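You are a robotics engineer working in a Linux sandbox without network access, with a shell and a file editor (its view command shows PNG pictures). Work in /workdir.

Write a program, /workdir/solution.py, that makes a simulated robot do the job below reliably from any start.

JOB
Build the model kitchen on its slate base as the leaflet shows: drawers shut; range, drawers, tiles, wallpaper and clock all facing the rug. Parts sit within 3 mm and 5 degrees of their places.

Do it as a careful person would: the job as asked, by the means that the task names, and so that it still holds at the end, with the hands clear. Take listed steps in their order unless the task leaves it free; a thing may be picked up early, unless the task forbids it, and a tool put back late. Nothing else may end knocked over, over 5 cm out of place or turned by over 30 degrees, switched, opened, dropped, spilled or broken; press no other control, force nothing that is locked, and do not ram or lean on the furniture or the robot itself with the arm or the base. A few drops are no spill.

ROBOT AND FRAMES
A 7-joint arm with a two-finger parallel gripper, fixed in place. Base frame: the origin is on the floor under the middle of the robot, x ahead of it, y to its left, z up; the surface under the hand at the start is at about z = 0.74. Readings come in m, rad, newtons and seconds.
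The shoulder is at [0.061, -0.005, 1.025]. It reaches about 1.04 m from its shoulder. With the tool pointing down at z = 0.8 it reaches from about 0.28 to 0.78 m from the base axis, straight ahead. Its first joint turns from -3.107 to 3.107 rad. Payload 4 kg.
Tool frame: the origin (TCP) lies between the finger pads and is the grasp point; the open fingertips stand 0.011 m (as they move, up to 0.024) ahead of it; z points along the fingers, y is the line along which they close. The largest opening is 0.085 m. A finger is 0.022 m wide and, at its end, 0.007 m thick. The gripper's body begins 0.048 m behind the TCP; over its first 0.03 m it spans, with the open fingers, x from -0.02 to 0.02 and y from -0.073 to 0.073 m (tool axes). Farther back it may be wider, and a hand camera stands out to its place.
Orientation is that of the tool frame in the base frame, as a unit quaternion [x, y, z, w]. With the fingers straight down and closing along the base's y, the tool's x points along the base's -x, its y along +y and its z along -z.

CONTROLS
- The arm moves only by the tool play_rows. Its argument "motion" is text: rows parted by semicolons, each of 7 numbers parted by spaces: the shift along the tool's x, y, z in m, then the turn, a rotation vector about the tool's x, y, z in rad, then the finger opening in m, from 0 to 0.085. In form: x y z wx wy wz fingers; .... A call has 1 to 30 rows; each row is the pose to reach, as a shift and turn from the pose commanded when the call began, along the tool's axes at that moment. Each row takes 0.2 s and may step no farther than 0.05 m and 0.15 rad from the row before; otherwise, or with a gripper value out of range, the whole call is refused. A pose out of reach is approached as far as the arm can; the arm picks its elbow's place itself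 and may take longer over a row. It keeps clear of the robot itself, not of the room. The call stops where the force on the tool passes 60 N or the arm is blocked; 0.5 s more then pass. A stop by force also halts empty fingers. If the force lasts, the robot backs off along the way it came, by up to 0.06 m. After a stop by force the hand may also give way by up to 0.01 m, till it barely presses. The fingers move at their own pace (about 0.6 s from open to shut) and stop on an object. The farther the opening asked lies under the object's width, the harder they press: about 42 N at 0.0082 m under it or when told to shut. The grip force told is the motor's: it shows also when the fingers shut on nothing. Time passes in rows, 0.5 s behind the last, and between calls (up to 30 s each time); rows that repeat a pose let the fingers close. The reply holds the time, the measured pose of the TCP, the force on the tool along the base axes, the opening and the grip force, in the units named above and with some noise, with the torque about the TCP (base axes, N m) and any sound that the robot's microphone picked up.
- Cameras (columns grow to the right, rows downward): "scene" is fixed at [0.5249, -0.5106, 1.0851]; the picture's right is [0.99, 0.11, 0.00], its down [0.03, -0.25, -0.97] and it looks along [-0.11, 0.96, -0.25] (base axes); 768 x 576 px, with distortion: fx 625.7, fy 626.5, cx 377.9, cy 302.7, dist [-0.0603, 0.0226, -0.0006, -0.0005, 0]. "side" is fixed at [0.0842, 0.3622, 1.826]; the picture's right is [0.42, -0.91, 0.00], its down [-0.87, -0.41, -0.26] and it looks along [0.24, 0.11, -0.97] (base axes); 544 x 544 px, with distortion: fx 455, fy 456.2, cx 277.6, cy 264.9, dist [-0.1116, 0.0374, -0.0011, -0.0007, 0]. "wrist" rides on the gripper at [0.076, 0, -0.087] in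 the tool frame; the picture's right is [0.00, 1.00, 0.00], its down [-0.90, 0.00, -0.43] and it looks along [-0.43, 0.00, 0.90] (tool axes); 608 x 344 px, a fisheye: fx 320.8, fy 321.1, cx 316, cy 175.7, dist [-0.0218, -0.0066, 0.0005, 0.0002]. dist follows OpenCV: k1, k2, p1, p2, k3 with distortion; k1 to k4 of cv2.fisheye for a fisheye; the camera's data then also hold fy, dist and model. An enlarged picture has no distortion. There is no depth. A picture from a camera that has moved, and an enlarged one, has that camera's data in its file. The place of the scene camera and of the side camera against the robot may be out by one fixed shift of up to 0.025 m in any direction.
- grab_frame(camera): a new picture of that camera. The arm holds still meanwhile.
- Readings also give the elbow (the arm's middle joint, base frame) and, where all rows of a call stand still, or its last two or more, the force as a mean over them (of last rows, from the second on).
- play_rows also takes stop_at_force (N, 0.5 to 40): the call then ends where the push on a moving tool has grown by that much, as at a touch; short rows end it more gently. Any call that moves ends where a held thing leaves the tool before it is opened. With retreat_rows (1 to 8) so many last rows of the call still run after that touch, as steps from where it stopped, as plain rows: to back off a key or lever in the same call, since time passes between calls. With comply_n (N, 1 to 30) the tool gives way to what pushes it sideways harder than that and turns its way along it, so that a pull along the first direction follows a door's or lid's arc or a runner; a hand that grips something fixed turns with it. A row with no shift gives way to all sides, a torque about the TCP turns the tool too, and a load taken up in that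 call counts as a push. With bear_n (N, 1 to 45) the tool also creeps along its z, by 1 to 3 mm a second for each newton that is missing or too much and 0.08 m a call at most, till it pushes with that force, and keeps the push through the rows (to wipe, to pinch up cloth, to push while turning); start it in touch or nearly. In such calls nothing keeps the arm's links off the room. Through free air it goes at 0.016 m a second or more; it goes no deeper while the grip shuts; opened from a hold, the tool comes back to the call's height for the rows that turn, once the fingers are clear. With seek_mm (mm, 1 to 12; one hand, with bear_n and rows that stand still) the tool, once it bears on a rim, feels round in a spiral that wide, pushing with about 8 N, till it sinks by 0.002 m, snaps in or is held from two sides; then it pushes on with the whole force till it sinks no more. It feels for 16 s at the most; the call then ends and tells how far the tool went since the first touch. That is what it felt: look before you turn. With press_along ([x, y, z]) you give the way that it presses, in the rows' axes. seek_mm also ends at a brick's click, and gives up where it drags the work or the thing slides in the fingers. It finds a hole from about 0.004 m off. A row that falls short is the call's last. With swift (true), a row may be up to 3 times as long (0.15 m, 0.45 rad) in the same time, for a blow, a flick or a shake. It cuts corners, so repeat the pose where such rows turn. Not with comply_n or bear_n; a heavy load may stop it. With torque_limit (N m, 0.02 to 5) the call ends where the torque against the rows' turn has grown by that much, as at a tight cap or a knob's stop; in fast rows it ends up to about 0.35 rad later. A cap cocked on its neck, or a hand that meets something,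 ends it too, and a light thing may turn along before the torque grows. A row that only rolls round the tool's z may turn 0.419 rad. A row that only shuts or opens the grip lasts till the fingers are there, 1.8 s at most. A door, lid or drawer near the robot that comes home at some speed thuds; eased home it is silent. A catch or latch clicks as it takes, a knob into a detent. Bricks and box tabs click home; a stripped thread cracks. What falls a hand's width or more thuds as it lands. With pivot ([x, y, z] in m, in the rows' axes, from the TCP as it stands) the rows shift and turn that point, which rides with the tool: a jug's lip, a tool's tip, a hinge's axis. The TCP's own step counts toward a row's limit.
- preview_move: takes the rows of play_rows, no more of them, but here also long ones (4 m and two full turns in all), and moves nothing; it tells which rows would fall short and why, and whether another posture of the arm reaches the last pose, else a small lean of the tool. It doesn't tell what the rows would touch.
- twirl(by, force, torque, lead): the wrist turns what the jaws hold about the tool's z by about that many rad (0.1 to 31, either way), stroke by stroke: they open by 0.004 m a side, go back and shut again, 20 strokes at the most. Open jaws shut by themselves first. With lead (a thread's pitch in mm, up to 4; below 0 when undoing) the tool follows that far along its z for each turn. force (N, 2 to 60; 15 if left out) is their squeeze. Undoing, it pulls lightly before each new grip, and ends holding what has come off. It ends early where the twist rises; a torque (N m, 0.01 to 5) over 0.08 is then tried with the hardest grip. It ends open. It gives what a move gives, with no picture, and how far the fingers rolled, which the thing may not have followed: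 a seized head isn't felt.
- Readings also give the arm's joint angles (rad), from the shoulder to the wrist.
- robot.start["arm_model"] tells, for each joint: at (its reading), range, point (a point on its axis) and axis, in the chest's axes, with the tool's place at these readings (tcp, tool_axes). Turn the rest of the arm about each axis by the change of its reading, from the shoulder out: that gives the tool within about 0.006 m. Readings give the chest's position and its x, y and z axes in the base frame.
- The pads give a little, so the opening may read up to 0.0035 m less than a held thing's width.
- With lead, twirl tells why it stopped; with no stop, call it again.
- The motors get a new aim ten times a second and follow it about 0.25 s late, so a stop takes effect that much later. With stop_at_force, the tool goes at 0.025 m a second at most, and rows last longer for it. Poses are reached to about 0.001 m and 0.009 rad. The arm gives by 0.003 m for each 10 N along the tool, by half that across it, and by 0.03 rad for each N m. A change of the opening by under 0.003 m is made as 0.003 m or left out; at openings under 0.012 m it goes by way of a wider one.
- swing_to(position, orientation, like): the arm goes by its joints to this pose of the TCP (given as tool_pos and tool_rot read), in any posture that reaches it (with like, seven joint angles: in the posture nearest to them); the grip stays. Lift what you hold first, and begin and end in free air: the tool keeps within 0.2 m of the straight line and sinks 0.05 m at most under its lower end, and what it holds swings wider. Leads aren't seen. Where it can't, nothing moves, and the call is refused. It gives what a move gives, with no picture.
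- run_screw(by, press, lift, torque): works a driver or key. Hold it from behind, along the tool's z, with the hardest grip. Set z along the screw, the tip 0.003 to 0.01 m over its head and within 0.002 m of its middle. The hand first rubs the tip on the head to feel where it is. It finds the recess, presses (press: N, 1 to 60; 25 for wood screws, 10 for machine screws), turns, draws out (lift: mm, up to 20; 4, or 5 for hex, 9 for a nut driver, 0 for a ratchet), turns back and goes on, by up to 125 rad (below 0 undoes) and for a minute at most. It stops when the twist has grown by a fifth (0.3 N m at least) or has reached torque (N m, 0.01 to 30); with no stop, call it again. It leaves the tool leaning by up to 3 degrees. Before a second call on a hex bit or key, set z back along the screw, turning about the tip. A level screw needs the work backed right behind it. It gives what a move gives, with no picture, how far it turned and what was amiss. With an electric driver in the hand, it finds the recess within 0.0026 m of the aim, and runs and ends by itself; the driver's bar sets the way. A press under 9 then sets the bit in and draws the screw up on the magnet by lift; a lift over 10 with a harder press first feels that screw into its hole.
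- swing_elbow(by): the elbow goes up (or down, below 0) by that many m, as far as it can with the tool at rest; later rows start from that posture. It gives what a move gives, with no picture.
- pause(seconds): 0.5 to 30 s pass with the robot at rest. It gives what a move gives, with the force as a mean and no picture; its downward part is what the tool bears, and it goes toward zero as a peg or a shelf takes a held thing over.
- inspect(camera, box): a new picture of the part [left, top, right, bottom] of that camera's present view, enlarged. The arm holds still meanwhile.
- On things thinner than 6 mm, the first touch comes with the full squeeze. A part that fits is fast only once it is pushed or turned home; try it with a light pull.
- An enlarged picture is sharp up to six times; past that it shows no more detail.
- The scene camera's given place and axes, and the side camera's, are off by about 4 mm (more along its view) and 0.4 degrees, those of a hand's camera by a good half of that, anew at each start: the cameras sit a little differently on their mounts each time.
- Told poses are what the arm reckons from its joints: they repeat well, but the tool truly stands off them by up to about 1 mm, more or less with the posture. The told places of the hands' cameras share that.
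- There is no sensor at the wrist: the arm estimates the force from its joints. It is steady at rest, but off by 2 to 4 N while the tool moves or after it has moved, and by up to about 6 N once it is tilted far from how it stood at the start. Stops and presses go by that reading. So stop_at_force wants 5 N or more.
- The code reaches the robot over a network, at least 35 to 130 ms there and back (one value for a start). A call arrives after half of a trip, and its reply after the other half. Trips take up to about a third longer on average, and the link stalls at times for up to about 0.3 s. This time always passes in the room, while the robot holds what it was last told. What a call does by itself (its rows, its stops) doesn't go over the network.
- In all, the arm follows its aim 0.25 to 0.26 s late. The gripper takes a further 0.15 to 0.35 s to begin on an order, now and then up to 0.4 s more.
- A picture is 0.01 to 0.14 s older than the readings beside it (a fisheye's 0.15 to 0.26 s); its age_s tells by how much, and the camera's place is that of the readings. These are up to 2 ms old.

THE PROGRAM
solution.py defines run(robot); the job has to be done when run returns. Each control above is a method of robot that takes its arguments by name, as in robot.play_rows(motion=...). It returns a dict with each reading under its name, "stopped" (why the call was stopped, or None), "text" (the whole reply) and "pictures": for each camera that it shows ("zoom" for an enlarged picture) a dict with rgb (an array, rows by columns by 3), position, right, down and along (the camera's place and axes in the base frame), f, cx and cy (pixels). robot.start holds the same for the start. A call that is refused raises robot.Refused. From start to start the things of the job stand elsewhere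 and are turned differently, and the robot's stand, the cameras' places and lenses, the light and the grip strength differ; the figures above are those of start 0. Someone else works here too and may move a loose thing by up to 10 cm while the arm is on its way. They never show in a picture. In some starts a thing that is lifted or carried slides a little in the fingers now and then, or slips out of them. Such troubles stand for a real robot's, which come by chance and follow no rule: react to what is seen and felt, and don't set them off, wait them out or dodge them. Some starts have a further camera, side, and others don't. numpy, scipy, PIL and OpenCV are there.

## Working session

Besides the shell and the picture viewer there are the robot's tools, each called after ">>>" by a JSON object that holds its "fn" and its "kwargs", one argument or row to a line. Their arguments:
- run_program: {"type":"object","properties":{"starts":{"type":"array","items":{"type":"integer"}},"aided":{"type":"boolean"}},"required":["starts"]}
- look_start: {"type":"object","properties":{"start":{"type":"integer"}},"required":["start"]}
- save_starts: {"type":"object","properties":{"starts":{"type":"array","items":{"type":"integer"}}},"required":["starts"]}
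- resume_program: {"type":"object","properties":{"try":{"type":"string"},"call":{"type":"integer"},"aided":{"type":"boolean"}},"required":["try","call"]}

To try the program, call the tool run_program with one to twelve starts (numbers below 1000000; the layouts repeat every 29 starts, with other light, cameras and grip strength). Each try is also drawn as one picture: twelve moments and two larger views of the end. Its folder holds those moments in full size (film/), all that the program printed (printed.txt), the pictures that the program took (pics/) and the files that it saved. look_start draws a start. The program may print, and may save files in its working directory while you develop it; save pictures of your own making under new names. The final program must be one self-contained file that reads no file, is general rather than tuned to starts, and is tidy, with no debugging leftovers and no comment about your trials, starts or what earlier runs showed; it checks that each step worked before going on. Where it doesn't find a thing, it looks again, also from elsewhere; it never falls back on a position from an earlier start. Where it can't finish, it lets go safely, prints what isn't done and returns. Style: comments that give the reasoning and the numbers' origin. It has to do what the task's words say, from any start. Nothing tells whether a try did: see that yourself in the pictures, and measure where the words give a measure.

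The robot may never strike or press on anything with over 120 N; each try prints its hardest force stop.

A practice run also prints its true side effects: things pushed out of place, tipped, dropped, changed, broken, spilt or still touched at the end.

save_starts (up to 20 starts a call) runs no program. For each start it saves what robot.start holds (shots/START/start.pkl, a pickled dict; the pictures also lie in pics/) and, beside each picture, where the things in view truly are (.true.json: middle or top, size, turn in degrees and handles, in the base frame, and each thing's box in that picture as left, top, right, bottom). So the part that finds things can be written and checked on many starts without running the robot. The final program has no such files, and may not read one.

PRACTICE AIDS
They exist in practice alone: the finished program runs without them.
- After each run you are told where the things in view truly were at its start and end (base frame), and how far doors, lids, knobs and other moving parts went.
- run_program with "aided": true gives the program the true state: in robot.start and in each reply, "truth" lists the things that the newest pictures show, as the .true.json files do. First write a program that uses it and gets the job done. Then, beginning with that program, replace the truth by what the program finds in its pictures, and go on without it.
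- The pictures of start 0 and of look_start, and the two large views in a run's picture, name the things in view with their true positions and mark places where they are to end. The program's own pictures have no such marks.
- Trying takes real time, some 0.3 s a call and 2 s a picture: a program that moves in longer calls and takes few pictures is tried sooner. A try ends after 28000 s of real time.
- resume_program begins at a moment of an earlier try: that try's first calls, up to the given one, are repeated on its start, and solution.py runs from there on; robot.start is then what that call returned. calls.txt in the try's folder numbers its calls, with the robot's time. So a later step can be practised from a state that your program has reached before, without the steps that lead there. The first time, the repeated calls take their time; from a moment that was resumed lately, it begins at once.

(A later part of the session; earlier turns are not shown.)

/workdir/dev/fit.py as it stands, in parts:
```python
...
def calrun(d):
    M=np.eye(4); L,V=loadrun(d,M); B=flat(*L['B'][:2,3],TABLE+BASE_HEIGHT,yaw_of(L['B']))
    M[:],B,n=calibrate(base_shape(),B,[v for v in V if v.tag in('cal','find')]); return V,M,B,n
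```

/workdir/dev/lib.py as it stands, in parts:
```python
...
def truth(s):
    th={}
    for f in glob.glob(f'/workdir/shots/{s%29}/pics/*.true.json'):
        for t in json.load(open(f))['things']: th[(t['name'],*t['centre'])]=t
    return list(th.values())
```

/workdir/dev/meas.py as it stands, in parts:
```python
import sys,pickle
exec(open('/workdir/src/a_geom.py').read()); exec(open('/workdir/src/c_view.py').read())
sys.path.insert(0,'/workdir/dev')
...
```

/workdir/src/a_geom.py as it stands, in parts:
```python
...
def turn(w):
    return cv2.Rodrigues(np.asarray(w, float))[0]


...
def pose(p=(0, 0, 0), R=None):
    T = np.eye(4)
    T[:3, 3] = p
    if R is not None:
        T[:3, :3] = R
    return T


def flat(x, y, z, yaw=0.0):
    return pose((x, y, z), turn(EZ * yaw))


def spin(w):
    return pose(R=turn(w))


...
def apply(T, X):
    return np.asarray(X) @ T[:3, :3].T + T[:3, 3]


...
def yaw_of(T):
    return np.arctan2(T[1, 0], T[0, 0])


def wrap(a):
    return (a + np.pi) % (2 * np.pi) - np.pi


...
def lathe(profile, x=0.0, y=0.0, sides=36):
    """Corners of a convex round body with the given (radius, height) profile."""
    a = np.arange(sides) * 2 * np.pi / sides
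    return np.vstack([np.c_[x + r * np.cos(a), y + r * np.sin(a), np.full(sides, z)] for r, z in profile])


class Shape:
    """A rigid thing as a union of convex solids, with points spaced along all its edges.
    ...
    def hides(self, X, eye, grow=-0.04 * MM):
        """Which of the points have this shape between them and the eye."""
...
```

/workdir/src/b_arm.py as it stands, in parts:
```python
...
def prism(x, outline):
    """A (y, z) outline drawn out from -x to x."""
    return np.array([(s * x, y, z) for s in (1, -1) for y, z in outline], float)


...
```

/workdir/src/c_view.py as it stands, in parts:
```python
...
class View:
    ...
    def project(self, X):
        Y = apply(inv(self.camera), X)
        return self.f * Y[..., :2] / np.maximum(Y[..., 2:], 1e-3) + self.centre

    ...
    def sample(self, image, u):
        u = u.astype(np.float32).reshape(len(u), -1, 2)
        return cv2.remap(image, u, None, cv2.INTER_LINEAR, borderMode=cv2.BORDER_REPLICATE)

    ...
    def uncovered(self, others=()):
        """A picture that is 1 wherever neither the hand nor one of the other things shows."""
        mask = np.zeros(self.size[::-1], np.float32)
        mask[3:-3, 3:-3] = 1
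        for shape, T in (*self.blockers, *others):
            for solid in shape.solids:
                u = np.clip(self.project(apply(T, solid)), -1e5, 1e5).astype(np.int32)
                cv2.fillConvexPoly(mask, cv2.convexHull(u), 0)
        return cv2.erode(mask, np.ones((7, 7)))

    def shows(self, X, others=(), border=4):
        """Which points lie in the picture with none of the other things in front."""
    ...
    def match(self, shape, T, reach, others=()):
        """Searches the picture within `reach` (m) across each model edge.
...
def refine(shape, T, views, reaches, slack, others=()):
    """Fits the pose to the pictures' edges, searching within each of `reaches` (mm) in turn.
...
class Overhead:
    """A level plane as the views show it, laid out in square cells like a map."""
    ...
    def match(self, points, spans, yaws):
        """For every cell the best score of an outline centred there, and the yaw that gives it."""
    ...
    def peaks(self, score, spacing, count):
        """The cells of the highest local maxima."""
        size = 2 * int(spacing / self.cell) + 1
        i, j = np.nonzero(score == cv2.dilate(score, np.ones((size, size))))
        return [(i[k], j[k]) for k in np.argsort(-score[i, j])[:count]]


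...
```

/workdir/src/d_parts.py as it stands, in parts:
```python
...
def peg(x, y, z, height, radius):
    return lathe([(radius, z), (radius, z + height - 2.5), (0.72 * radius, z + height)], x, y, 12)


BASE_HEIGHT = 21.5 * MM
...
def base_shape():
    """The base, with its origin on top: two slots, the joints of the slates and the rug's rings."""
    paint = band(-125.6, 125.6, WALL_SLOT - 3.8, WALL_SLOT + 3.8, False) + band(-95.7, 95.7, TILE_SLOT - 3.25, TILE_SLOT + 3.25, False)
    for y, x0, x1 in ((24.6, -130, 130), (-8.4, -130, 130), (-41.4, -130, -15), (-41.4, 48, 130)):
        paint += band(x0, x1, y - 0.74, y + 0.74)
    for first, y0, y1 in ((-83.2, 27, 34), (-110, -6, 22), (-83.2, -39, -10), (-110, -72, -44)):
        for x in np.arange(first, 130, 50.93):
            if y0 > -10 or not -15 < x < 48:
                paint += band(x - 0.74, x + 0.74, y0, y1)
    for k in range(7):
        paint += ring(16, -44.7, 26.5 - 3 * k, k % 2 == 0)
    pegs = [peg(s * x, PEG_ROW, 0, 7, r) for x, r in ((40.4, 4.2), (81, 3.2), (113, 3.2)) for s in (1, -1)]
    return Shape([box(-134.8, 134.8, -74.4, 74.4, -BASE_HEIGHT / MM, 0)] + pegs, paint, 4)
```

View /workdir/view/a.png

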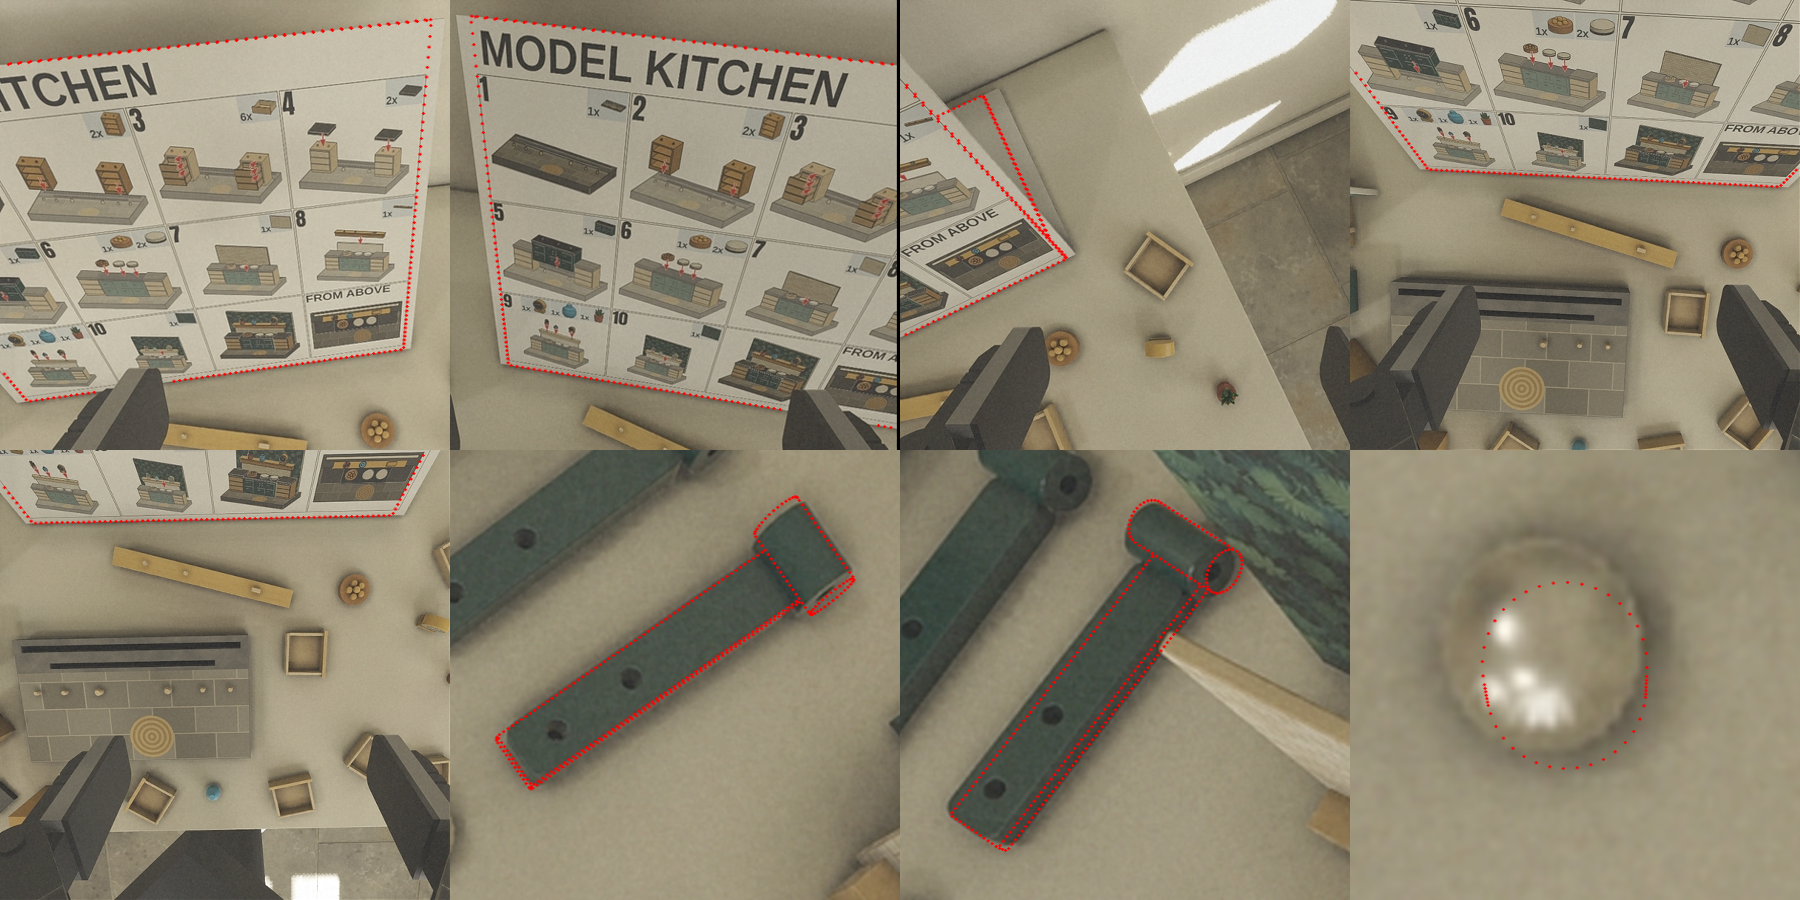

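```bash
cd /workdir; python3 - <<'E'
s=open('src/d_parts.py').read()
s=s[:s.index('    return Shape([box(-134.8')]+'''    return Shape([box(-134.8, 134.8, -74.4, 74.4, -BASE_HEIGHT / MM, 0)] + pegs, paint, 4)


def carcass_shape():
    sides = [box(-29, -25.5, -23.5, 23.5, 0, 68.6), box(25.5, 29, -23.5, 23.5, 0, 68.6), box(-25.5, 25.5, 20.5, 23.5, 0, 68.6)]
    boards = [box(-25.5, 25.5, -23.5, 20.5, *z) for z in ((0, 9.1), (26.1, 28.6), (45.6, 48.1), (65.1, 68.6))]
    return Shape(sides + boards + [peg(x, -2.3, 68.6, 4.4, 3) for x in (-16, 16)])


def drawer_shape():
    return Shape([box(-27.3, 27.3, -23.5, -19.5, 0, 17.2), box(-24.6, -21.6, -19.5, 23.5, 0, 15.7), box(21.6, 24.6, -19.5, 23.5, 0, 15.7),
                  box(-21.6, 21.6, 20.5, 23.5, 0, 15.7), box(-21.6, 21.6, -19.5, 20.5, 0, 2)])


def range_shape():
    return Shape([box(-66.2, 66.2, -23.8, 25.5, 0, 70.8)] + [peg(x, 0.2, 70.8, 5.8, 3) for x in (-42, 6.2, 45.2)], step=3)


def mantel_shape():
    return Shape([box(-102.5, 102.5, -10, 10, 7, 13.6), box(-98.5, 98.5, -7, 7, 0, 7), box(56, 66, -2.85, 1.45, 13.6, 19.6),
                  peg(-65.5, -0.7, 13.6, 6, 2.7), peg(-20, -0.7, 13.6, 6, 2.7)], step=3)


def clock_shape():
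    """A drum on a foot; only the front has the bright dial."""
    a = np.arange(25) * np.pi / 12
    dial = np.c_[12.2 * np.cos(a), np.full(25, -6.1), 20.4 + 12.2 * np.sin(a)]
    drum = lathe([(14, -6), (14, 6)])[:, [0, 2, 1]] + [0, 0, 20.4]
    return Shape([drum, box(-10.9, 10.9, -6.85, 6.85, 0, 7.7)], [(p, q, -EY) for p, q in zip(dial, dial[1:])])


def leaflet_shape():
    """An A3 sheet that leans back by 30 degrees over its foot plate; the origin is under its lower edge."""
    return Shape([prism(210, [(0, 5), (152, 263.5), (154.5, 262), (2.5, 3.5)]), box(-203, 203, 10, 192, 0, 4)], step=8)


class Kind:
    """A sort of thing.

    `level` (mm) is the height of the outline by which it is found from above, `turns` how often it
    looks the same in a full turn (0: round), and `colour` its tones against the table's.
    """

    def __init__(self, name, shape, level=0.0, turns=1, colour=(0, 0, 0)):
        self.name, self.shape, self.level, self.turns, self.colour = name, shape, level * MM, turns, np.array(colour)


BASE = Kind("base", base_shape())
CARCASS = Kind("carcass", carcass_shape(), 68.6)
DRAWER = Kind("drawer", drawer_shape(), 16)
WORKTOP = Kind("worktop", Shape([box(-28.9, 28.9, -25.4, 25.4, 0, 7.6)]), 7.6, 2)
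RANGE = Kind("range", range_shape(), 70.8)
SCONES = Kind("scone board", Shape([lathe([(17, 0), (17, 9.5)])]), 9.5, 0)
LID = Kind("hotplate lid", Shape([lathe([(15, 0), (15, 4)]), lathe([(15.5, 4), (15.5, 9.1), (12, 10), (7, 10.7), (1, 11)])]), 9.1, 0)
TILES = Kind("tile panel", Shape([box(-95, 95, -3, 3, 0, 131)], step=4), 131)
MANTEL = Kind("mantel", mantel_shape(), 13.6)
PLANT = Kind("plant", Shape([lathe([(8, 0), (9.5, 15.6)])]), 15.6, 0)
VASE = Kind("vase", Shape([lathe([(7.6, 0), (9.2, 7), (7.5, 13), (3.5, 17.5)]), lathe([(3.5, 17.5), (3.5, 20)])]), 7, 0)
CLOCK = Kind("clock", clock_shape(), 25)
WALL = Kind("wallpaper wall", Shape([box(-124.5, 124.5, -3.5, 3.5, 0, 196)], step=4), 196)
RACK = Kind("rack", Shape([box(-90, 90, -18.5, -3.5, 0, 24), box(-90, 90, 3.5, 38.5, 0, 24), box(-90, 90, 46.5, 61.5, 0, 24)], step=4))
LEAFLET = Kind("leaflet", leaflet_shape(), 5)
# The spares of another job lie beside the kit; the nuts look much like the lids.
NUT = Kind("nut", Shape([lathe([(13, 0), (13, 9), (11.3, 15), (6.5, 20), (1, 22)])]), 9, 0)
HINGE = Kind("hinge", Shape([box(-12, 12, -62, 62, 0, 10), box(-17, 17, 56, 80, 0, 30)], step=4), 10)
'''
open('src/d_parts.py','w').write(s)
E
cat > dev/d1.py <<'E'
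exec(open('/workdir/dev/fit.py').read())
NAME={'model unit carcass':CARCASS,'model drawer':DRAWER,'model worktop':WORKTOP,'model range':RANGE,'model scone board':SCONES,'model hotplate lid':LID,'model tile panel':TILES,'model wallpaper wall':WALL}
if __name__=='__main__':
  for s in range(29):
    th=truth(s); t=[x for x in th if 'tile' in x['name']][0]; w=[x for x in th if 'wall' in x['name']][0]
    T=flat(*t['centre'],t['yaw']*DEG); print(s,len(th),t['yaw'],w['yaw'],(apply(inv(T),w['centre'])*1e3).round(),(apply(inv(T),SHOULDER)*1e3).round()[:2],t['centre'][2],w['centre'][2],t['size'],w['size'])
E
python3 dev/d1.py 2>&1 | tail -30
```

```text
0 16 -26.0 -26.0 [-0. 44. 33.] [  89. -802.] 0.81 0.843 [0.19, 0.006, 0.131] [0.25, 0.007, 0.196]
1 16 -45.0 -45.0 [ 0. 45. 33.] [ 129. -579.] 0.81 0.843 [0.19, 0.006, 0.131] [0.25, 0.007, 0.196]
2 16 -47.0 -47.0 [ 1. 45. 33.] [ 270. -617.] 0.81 0.843 [0.19, 0.006, 0.131] [0.25, 0.007, 0.196]
3 16 -35.0 -35.0 [ 0. 45. 33.] [ 208. -720.] 0.81 0.843 [0.19, 0.006, 0.131] [0.25, 0.007, 0.196]
4 16 -44.0 -44.0 [ 1. 45. 33.] [ 218. -682.] 0.81 0.843 [0.19, 0.006, 0.131] [0.25, 0.007, 0.196]
5 16 -47.0 -47.0 [-0. 45. 33.] [ 271. -621.] 0.81 0.843 [0.19, 0.006, 0.131] [0.25, 0.007, 0.196]
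6 16 -27.0 -27.0 [ 1. 45. 33.] [ 145. -778.] 0.81 0.843 [0.19, 0.006, 0.131] [0.25, 0.007, 0.196]
7 16 -41.0 -41.0 [ 0. 45. 33.] [ 362. -597.] 0.81 0.843 [0.19, 0.006, 0.131] [0.25, 0.007, 0.196]
8 16 -33.0 -33.0 [-0. 44. 33.] [ 215. -741.] 0.81 0.843 [0.19, 0.006, 0.131] [0.25, 0.007, 0.196]
9 16 -43.0 -43.0 [ 1. 45. 33.] [ 357. -648.] 0.81 0.843 [0.19, 0.006, 0.131] [0.25, 0.007, 0.196]
10 16 -96.0 -96.0 [ 0. 44. 33.] [ 346. -490.] 0.81 0.843 [0.19, 0.006, 0.131] [0.25, 0.007, 0.196]
11 16 -55.0 -55.0 [ 0. 44. 33.] [ 432. -648.] 0.81 0.843 [0.19, 0.006, 0.131] [0.25, 0.007, 0.196]
12 16 -38.0 -38.0 [ 1. 45. 33.] [ 232. -660.] 0.81 0.843 [0.19, 0.006, 0.131] [0.25, 0.007, 0.196]
13 16 -42.0 -42.0 [ 0. 45. 33.] [ 308. -642.] 0.81 0.843 [0.19, 0.006, 0.131] [0.25, 0.007, 0.196]
14 16 -60.0 -60.0 [ 0. 45. 33.] [ 506. -594.] 0.81 0.843 [0.19, 0.006, 0.131] [0.25, 0.007, 0.196]
15 16 -54.0 -54.0 [-1. 45. 33.] [ 214. -536.] 0.81 0.843 [0.19, 0.006, 0.131] [0.25, 0.007, 0.196]
16 16 -41.0 -41.0 [ 1. 45. 33.] [ 379. -712.] 0.81 0.843 [0.19, 0.006, 0.131] [0.25, 0.007, 0.196]
17 16 -56.0 -56.0 [-0. 45. 33.] [ 566. -505.] 0.81 0.843 [0.19, 0.006, 0.131] [0.25, 0.007, 0.196]
18 16 -52.0 -52.0 [-1. 45. 33.] [ 462. -621.] 0.81 0.843 [0.19, 0.006, 0.131] [0.25, 0.007, 0.196]
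19 16 -47.0 -47.0 [ 1. 45. 33.] [ 383. -546.] 0.81 0.843 [0.19, 0.006, 0.131] [0.25, 0.007, 0.196]
20 16 -45.0 -45.0 [ 1. 45. 33.] [ 298. -566.] 0.81 0.843 [0.19, 0.006, 0.131] [0.25, 0.007, 0.196]
21 16 -67.0 -67.0 [-1. 45. 33.] [ 290. -714.] 0.81 0.843 [0.19, 0.006, 0.131] [0.25, 0.007, 0.196]
22 16 -42.0 -42.0 [ 0. 45. 33.] [ 397. -672.] 0.81 0.843 [0.19, 0.006, 0.131] [0.25, 0.007, 0.196]
23 16 -34.0 -34.0 [ 0. 45. 33.] [   7. -603.] 0.81 0.843 [0.19, 0.006, 0.131] [0.25, 0.007, 0.196]
24 16 -45.0 -45.0 [ 0. 45. 33.] [ 202. -575.] 0.81 0.843 [0.19, 0.006, 0.131] [0.25, 0.007, 0.196]
25 16 -39.0 -39.0 [-0. 45. 33.] [ 213. -717.] 0.81 0.843 [0.19, 0.006, 0.131] [0.25, 0.007, 0.196]
26 16 -41.0 -41.0 [ 1. 45. 33.] [ 288. -649.] 0.81 0.843 [0.19, 0.006, 0.131] [0.25, 0.007, 0.196]
27 16 -90.0 -90.0 [ 0. 45. 33.] [ 385. -611.] 0.81 0.843 [0.19, 0.006, 0.131] [0.25, 0.007, 0.196]
28 16 -35.0 -35.0 [-1. 45. 33.] [ 247. -787.] 0.81 0.843 [0.19, 0.006, 0.131] [0.25, 0.007, 0.196]
```

```bash
cd /workdir; python3 - <<'E'
s=open('src/d_parts.py').read()
for a,b in (('carcass_shape(), 68.6','carcass_shape(), 70'),('drawer_shape(), 16','drawer_shape(), 15'),('7.6)]), 7.6, 2','7.6)]), 8, 2'),('range_shape(), 70.8','range_shape(), 70'),('9.5)])]), 9.5','9.5)])]), 8'),('11)])]), 9.1','11)])]), 8'),('13.6)\nPLANT','15)\nPLANT'),('15.6)])]), 15.6','15.6)])]), 15'),('20)])]), 7,','20)])]), 8,'),('leaflet_shape(), 5','leaflet_shape(), 8'),('22)])]), 9,','22)])]), 8,'),('step=4), 10)','step=4), 8)')):
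    assert a in s,a; s=s.replace(a,b)
s=s.replace('''LEAFLET = Kind''','''# The two panels stand in the rack's slots, whose floors are 5 mm up; the wall leans back a little.
IN_RACK = {TILES: flat(0, 0, 5 * MM), WALL: pose((0, 42.5 * MM, 5 * MM), turn(EX * -1.5 * DEG))}
FULL_RACK = Kind("full rack", Shape([solid / MM for solid in RACK.shape.solids]
                                    + [apply(T, kind.shape.corners) / MM for kind, T in IN_RACK.items()], step=6), 136)
LEAFLET = Kind''')
open('src/d_parts.py','w').write(s)
s=open('src/c_view.py').read()
s=s.replace('''        for shape, T in (*self.blockers, *others):
            back = inv(T)
            ok[ok] = ~shape.hides(apply(back, X[ok]), apply(back, self.eye), 0.3 * MM)
        return ok
''','''        for shape, T in self.before(X[ok], others) if ok.any() else ():
            back = inv(T)
            ok[ok] = ~shape.hides(apply(back, X[ok]), apply(back, self.eye), 0.3 * MM)
        return ok

    def before(self, X, others):
        """Those of the hand and the other things that come near the lines of sight to the points."""
        bodies, middle, eye = [*self.blockers, *others], X.mean(0), self.eye
        centres = np.array([apply(T, shape.middle) for shape, T in bodies]).reshape(-1, 3)
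        s = np.clip((centres - eye) @ (middle - eye) / np.sum((middle - eye) ** 2), 0, 1)
        off = np.linalg.norm(eye + s[:, None] * (middle - eye) - centres, axis=1) - np.linalg.norm(X - middle, axis=1).max()
        return [body for body, d in zip(bodies, off) if d < body[0].radius]
''')
open('src/c_view.py','w').write(s)
E
cat > dev/d2.py <<'E'
exec(open('/workdir/dev/d1.py').read().split("if __name__")[0])
def template(kind):
    s=kind.shape; i=((s.n1[:,2]>.01)!=(s.n2[:,2]>.01))&(np.abs(s.p[:,2]-kind.level)<.007)&(np.linalg.norm(s.span[:,:2],axis=1)>1e-4)
    return s.p[i],s.span[i]
def best_views(shape,T,views,others,n=3):
    X=apply(T,shape.p[::1+len(shape.p)//40])
    w=[v.shows(X,others).mean()**2*v.f/np.linalg.norm(v.eye-X.mean(0)) for v in views]
    return [views[k] for k in np.argsort(w)[::-1][:n] if w[k]>0]
def colour(shape,T,views,others):
    rng=np.random.default_rng(0); c=shape.solids[0] if len(shape.solids)<3 else shape.corners
    X=apply(T,c.mean(0)+.75*(c[rng.integers(len(c),size=60)]-c.mean(0))*rng.random((60,1))**.5)
    t=[v.sample(v.tones,v.project(X[v.shows(X,others)]))[:,0] for v in views if v.shows(X,others).any()]
    return np.median(np.vstack(t),0) if t else np.zeros(3)
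if __name__=='__main__':
  for d in sys.argv[1:]:
    t0=time.time(); V,M,B,n=calrun(d); st=int(d.split('start')[-1]); th=truth(st); V=[v for v in V if v.tag!='cal']
    others=[(BASE.shape,B)]; maps={}; print(d)
    for kind,count in ((FULL_RACK,1),(LEAFLET,1),(RANGE,1),(CARCASS,2),(MANTEL,1),(DRAWER,6),(WORKTOP,2),(HINGE,2),(SCONES,1),(LID,2),(NUT,4),(VASE,1),(PLANT,1),(CLOCK,1)):
        t0=time.time()
        if kind.level not in maps: maps[kind.level]=Overhead(V,TABLE+kind.level,B@flat(-.6,-.21,0),(768,420),.0015,others)
        O=maps[kind.level]; ref=np.median(O.tones[O.count>0],0); p,sp=template(kind)
        stepy=min(10*DEG,.002/np.abs(p[:,:2]).max()); amb={DRAWER:4}.get(kind,2)
        sc,yw=O.match(p,sp,np.arange(0,2*np.pi/(2 if amb==2 else 1),stepy) if kind.turns else [0]); res=[]
        for k in O.peaks(sc,.02,count+4):
            T0=flat(*O.X[k][:2],TABLE,yw[k]); vs=best_views(kind.shape,T0,V,others,3 if kind.shape.radius<.1 else 6); fits=[]
            for a in range(amb if kind.turns==1 else 1):
                fits.append(refine(kind.shape,T0@spin(EZ*a*2*np.pi/amb),vs,(4,3,2,1.5,1.2),np.array([.005,.005,0,0,0,.15*(kind.turns>0)]),others))
            fits.sort(key=lambda f:-f[1]); T,sh=fits[0]
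            tr=[x for x in th if np.linalg.norm(np.array(x['centre'][:2])-T[:2,3])<.012]
            lab=(tr[0]['name'][6:10]+f"{wrap(yaw_of(T)-tr[0]['yaw']*DEG)/DEG:.0f}") if tr else str((apply(inv(B),T[:3,3])[:2]*1e3).round().astype(int))
            res.append((sh,T,f"{sc[k]:.2f}/{sh:.2f}"+(f"({fits[1][1]:.2f})" if len(fits)>1 else '')+f" {lab} {colour(kind.shape,T,vs,others)-ref}"))
        res.sort(key=lambda r:-r[0]); print(' ',kind.name,f'{time.time()-t0:.1f}s',' | '.join(r[2] for r in res[:count+1]))
        if kind.shape.radius>.035: others+=[(kind.shape,r[1]) for r in res[:count]]
E
python3 dev/d2.py runs/015_start7 runs/015_start16 2>&1 | tail -40
```

```text
runs/015_start7
  full rack 2.0s 0.88/0.66(0.38) tile-0 [-0.18  0.02 -0.01] | 0.63/0.31(0.26) [-31  57] [-0.26  0.   -0.01]
  leaflet 2.4s 0.42/0.42(0.36) [112 392] [ 0.18 -0.03 -0.07] | 0.33/0.42(0.24) [191 392] [ 0.11 -0.02 -0.05]
  range 1.2s 0.71/0.63(0.57) rang0 [-0.72 -0.04 -0.1 ] | 0.44/0.43(0.42) [-589  -28] [-0.64 -0.32 -0.07]
  carcass 0.8s 0.65/0.82(0.52) unit0 [-0.14  0.27  0.33] | 0.76/0.72(0.64) unit-0 [-0.21  0.29  0.34] | 0.46/0.55(0.54) [-216   55] [-4.76 -0.11 -0.21]
  mantel 2.0s 0.80/0.64(0.60) [ 86 139] [-0.13  0.22  0.34] | 0.44/0.38(0.38) [100 209] [ 0.2  -0.03 -0.07]
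  drawer 1.6s 0.77/0.87(0.69) draw0 [-0.32  0.16  0.13] | 0.78/0.84(0.63) draw-0 [-0.19  0.14  0.12] | 0.79/0.82(0.63) draw0 [-0.29  0.16  0.13] | 0.78/0.82(0.60) draw0 [-0.25  0.15  0.12] | 0.78/0.81(0.54) draw-0 [-0.26  0.15  0.11] | 0.78/0.80(0.56) draw0 [-0.34  0.15  0.11] | 0.38/0.36(0.31) [-319 -126] [-0.72 -0.02 -0.08]
  worktop 0.4s 0.76/0.79 work0 [-0.74 -0.02 -0.08] | 0.76/0.67 work180 [-0.71 -0.02 -0.08] | 0.68/0.40 draw0 [-0.27  0.16  0.14]
  hinge 0.7s 0.77/0.48(0.45) [-542   87] [-0.67 -0.29 -0.08] | 0.81/0.41(0.40) [-478   88] [-0.68 -0.29 -0.07] | 0.70/0.33(0.30) [-565   89] [-0.11 -0.    0.  ]
  scone board 0.1s 0.91/0.79 scon9 [-0.38  0.3   0.26] | 0.78/0.50 hotp-165 [-0.07  0.03  0.05]
  hotplate lid 0.2s 0.77/0.81 hotp-139 [0.01 0.02 0.03] | 0.87/0.70 hotp-165 [-0.06  0.02  0.05] | 0.74/0.51 [-538  -10] [-0.02  0.02  0.03]
  nut 0.2s 0.64/0.54 [-476  -11] [0.03 0.02 0.03] | 0.66/0.50 [-476  -70] [0.04 0.02 0.03] | 0.66/0.48 [-537   -8] [0.03 0.02 0.04] | 0.62/0.48 hotp-165 [-0.07  0.02  0.06] | 0.66/0.41 [-541  -71] [0.06 0.01 0.01]
  vase 0.1s 0.79/0.71 [  85 -129] [-0.35 -0.62 -0.23] | 0.68/0.48 [387  15] [-0.79 -0.27  0.06]
  plant 0.1s 0.71/0.81 [387  15] [-0.73 -0.11  0.06] | 0.61/0.44 [-474  -12] [0.03 0.01 0.03]
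  clock 0.8s 0.53/0.65(0.61) [348  83] [-0.14  0.23  0.42] | 0.46/0.34(0.31) [-538  157] [-0.75 -0.37 -0.09]
runs/015_start16
  full rack 1.6s 0.64/0.30(0.21) [ -5 322] [-0.14 -0.02 -0.04] | 0.77/0.27(0.25) [-501  -23] [ 0.1  -0.01  0.01]
  leaflet 2.0s 0.33/0.29(0.27) [142 212] [ 0.21 -0.03 -0.06] | 0.33/0.26(0.26) [ 80 209] [-0.06  0.01  0.01]
  range 0.9s 0.66/0.61(0.57) rang-0 [-0.6  -0.04 -0.12] | 0.56/0.38(0.35) [-513   60] [-0.56 -0.28 -0.09]
  carcass 0.6s 0.68/0.80(0.71) unit-0 [-0.08  0.29  0.3 ] | 0.72/0.76(0.60) unit0 [-0.11  0.29  0.28] | 0.45/0.49(0.41) [-281   61] [-4.6  -0.12 -0.23]
  mantel 1.3s 0.78/0.62(0.59) [ 75 142] [-0.11  0.23  0.27] | 0.43/0.39(0.38) [-442  233] [-0.57 -0.3  -0.07]
  drawer 1.5s 0.76/0.86(0.62) draw0 [-0.21  0.15  0.08] | 0.74/0.83(0.65) draw-0 [-0.29  0.14  0.07] | 0.79/0.80(0.58) draw-0 [-0.15  0.16  0.1 ] | 0.75/0.74(0.57) draw0 [-0.36  0.14  0.07] | 0.76/0.57(0.48) draw-0 [-0.01  0.18  0.14] | 0.74/0.54(0.46) draw0 [0.03 0.17 0.17] | 0.37/0.38(0.37) [ 74 177] [-0.12  0.01  0.01]
  worktop 0.4s 0.80/0.74 work-0 [-0.61 -0.03 -0.1 ] | 0.72/0.71 work180 [-0.6  -0.03 -0.1 ] | 0.67/0.40 draw-179 [-0.34  0.14  0.08]
  hinge 0.6s 0.75/0.54(0.48) [-563   98] [-0.07 -0.01 -0.  ] | 0.71/0.45(0.44) [-539   89] [-0.6  -0.27 -0.1 ] | 0.83/0.41(0.41) [ 63 146] [-0.57  0.12  0.11]
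  scone board 0.1s 0.84/0.74 scon62 [0.09 0.24 0.28] | 0.75/0.36 [-535  -71] [-0.05  0.03  0.03]
  hotplate lid 0.2s 0.76/0.60 hotp94 [0.09 0.03 0.04] | 0.72/0.59 hotp121 [0.1  0.02 0.02] | 0.71/0.45 scon62 [0.27 0.22 0.25]
  nut 0.2s 0.66/0.52 [-538  -71] [0.11 0.02 0.02] | 0.68/0.51 [-538  -11] [0.07 0.02 0.02] | 0.66/0.45 [-476  -11] [0.09 0.02 0.03] | 0.67/0.44 [-477  -72] [0.12 0.02 0.01] | 0.56/0.38 draw64 [-0.2   0.15  0.11]
Traceback (most recent call last):
  File "/workdir/dev/d2.py", line 27, in <module>
    fits.append(refine(kind.shape,T0@spin(EZ*a*2*np.pi/amb),vs,(4,3,2,1.5,1.2),np.array([.005,.005,0,0,0,.15*(kind.turns>0)]),others))
                ~~~~~~^^^^^^^^^^^^^^^^^^^^^^^^^^^^^^^^^^^^^^^^^^^^^^^^^^^^^^^^^^^^^^^^^^^^^^^^^^^^^^^^^^^^^^^^^^^^^^^^^^^^^^^^^^^^^^^
  File "/workdir/src/c_view.py", line 177, in refine
    X, normal, offset, weight, length = (np.concatenate([f[k] for f in found]) for k in range(1, 6))
    ^^^^^^^^^^^^^^^^^^^^^^^^^^^^^^^^^
  File "/workdir/src/c_view.py", line 177, in <genexpr>
    X, normal, offset, weight, length = (np.concatenate([f[k] for f in found]) for k in range(1, 6))
                                         ~~~~~~~~~~~~~~^^^^^^^^^^^^^^^^^^^^^^^
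ValueError: need at least one array to concatenate
```

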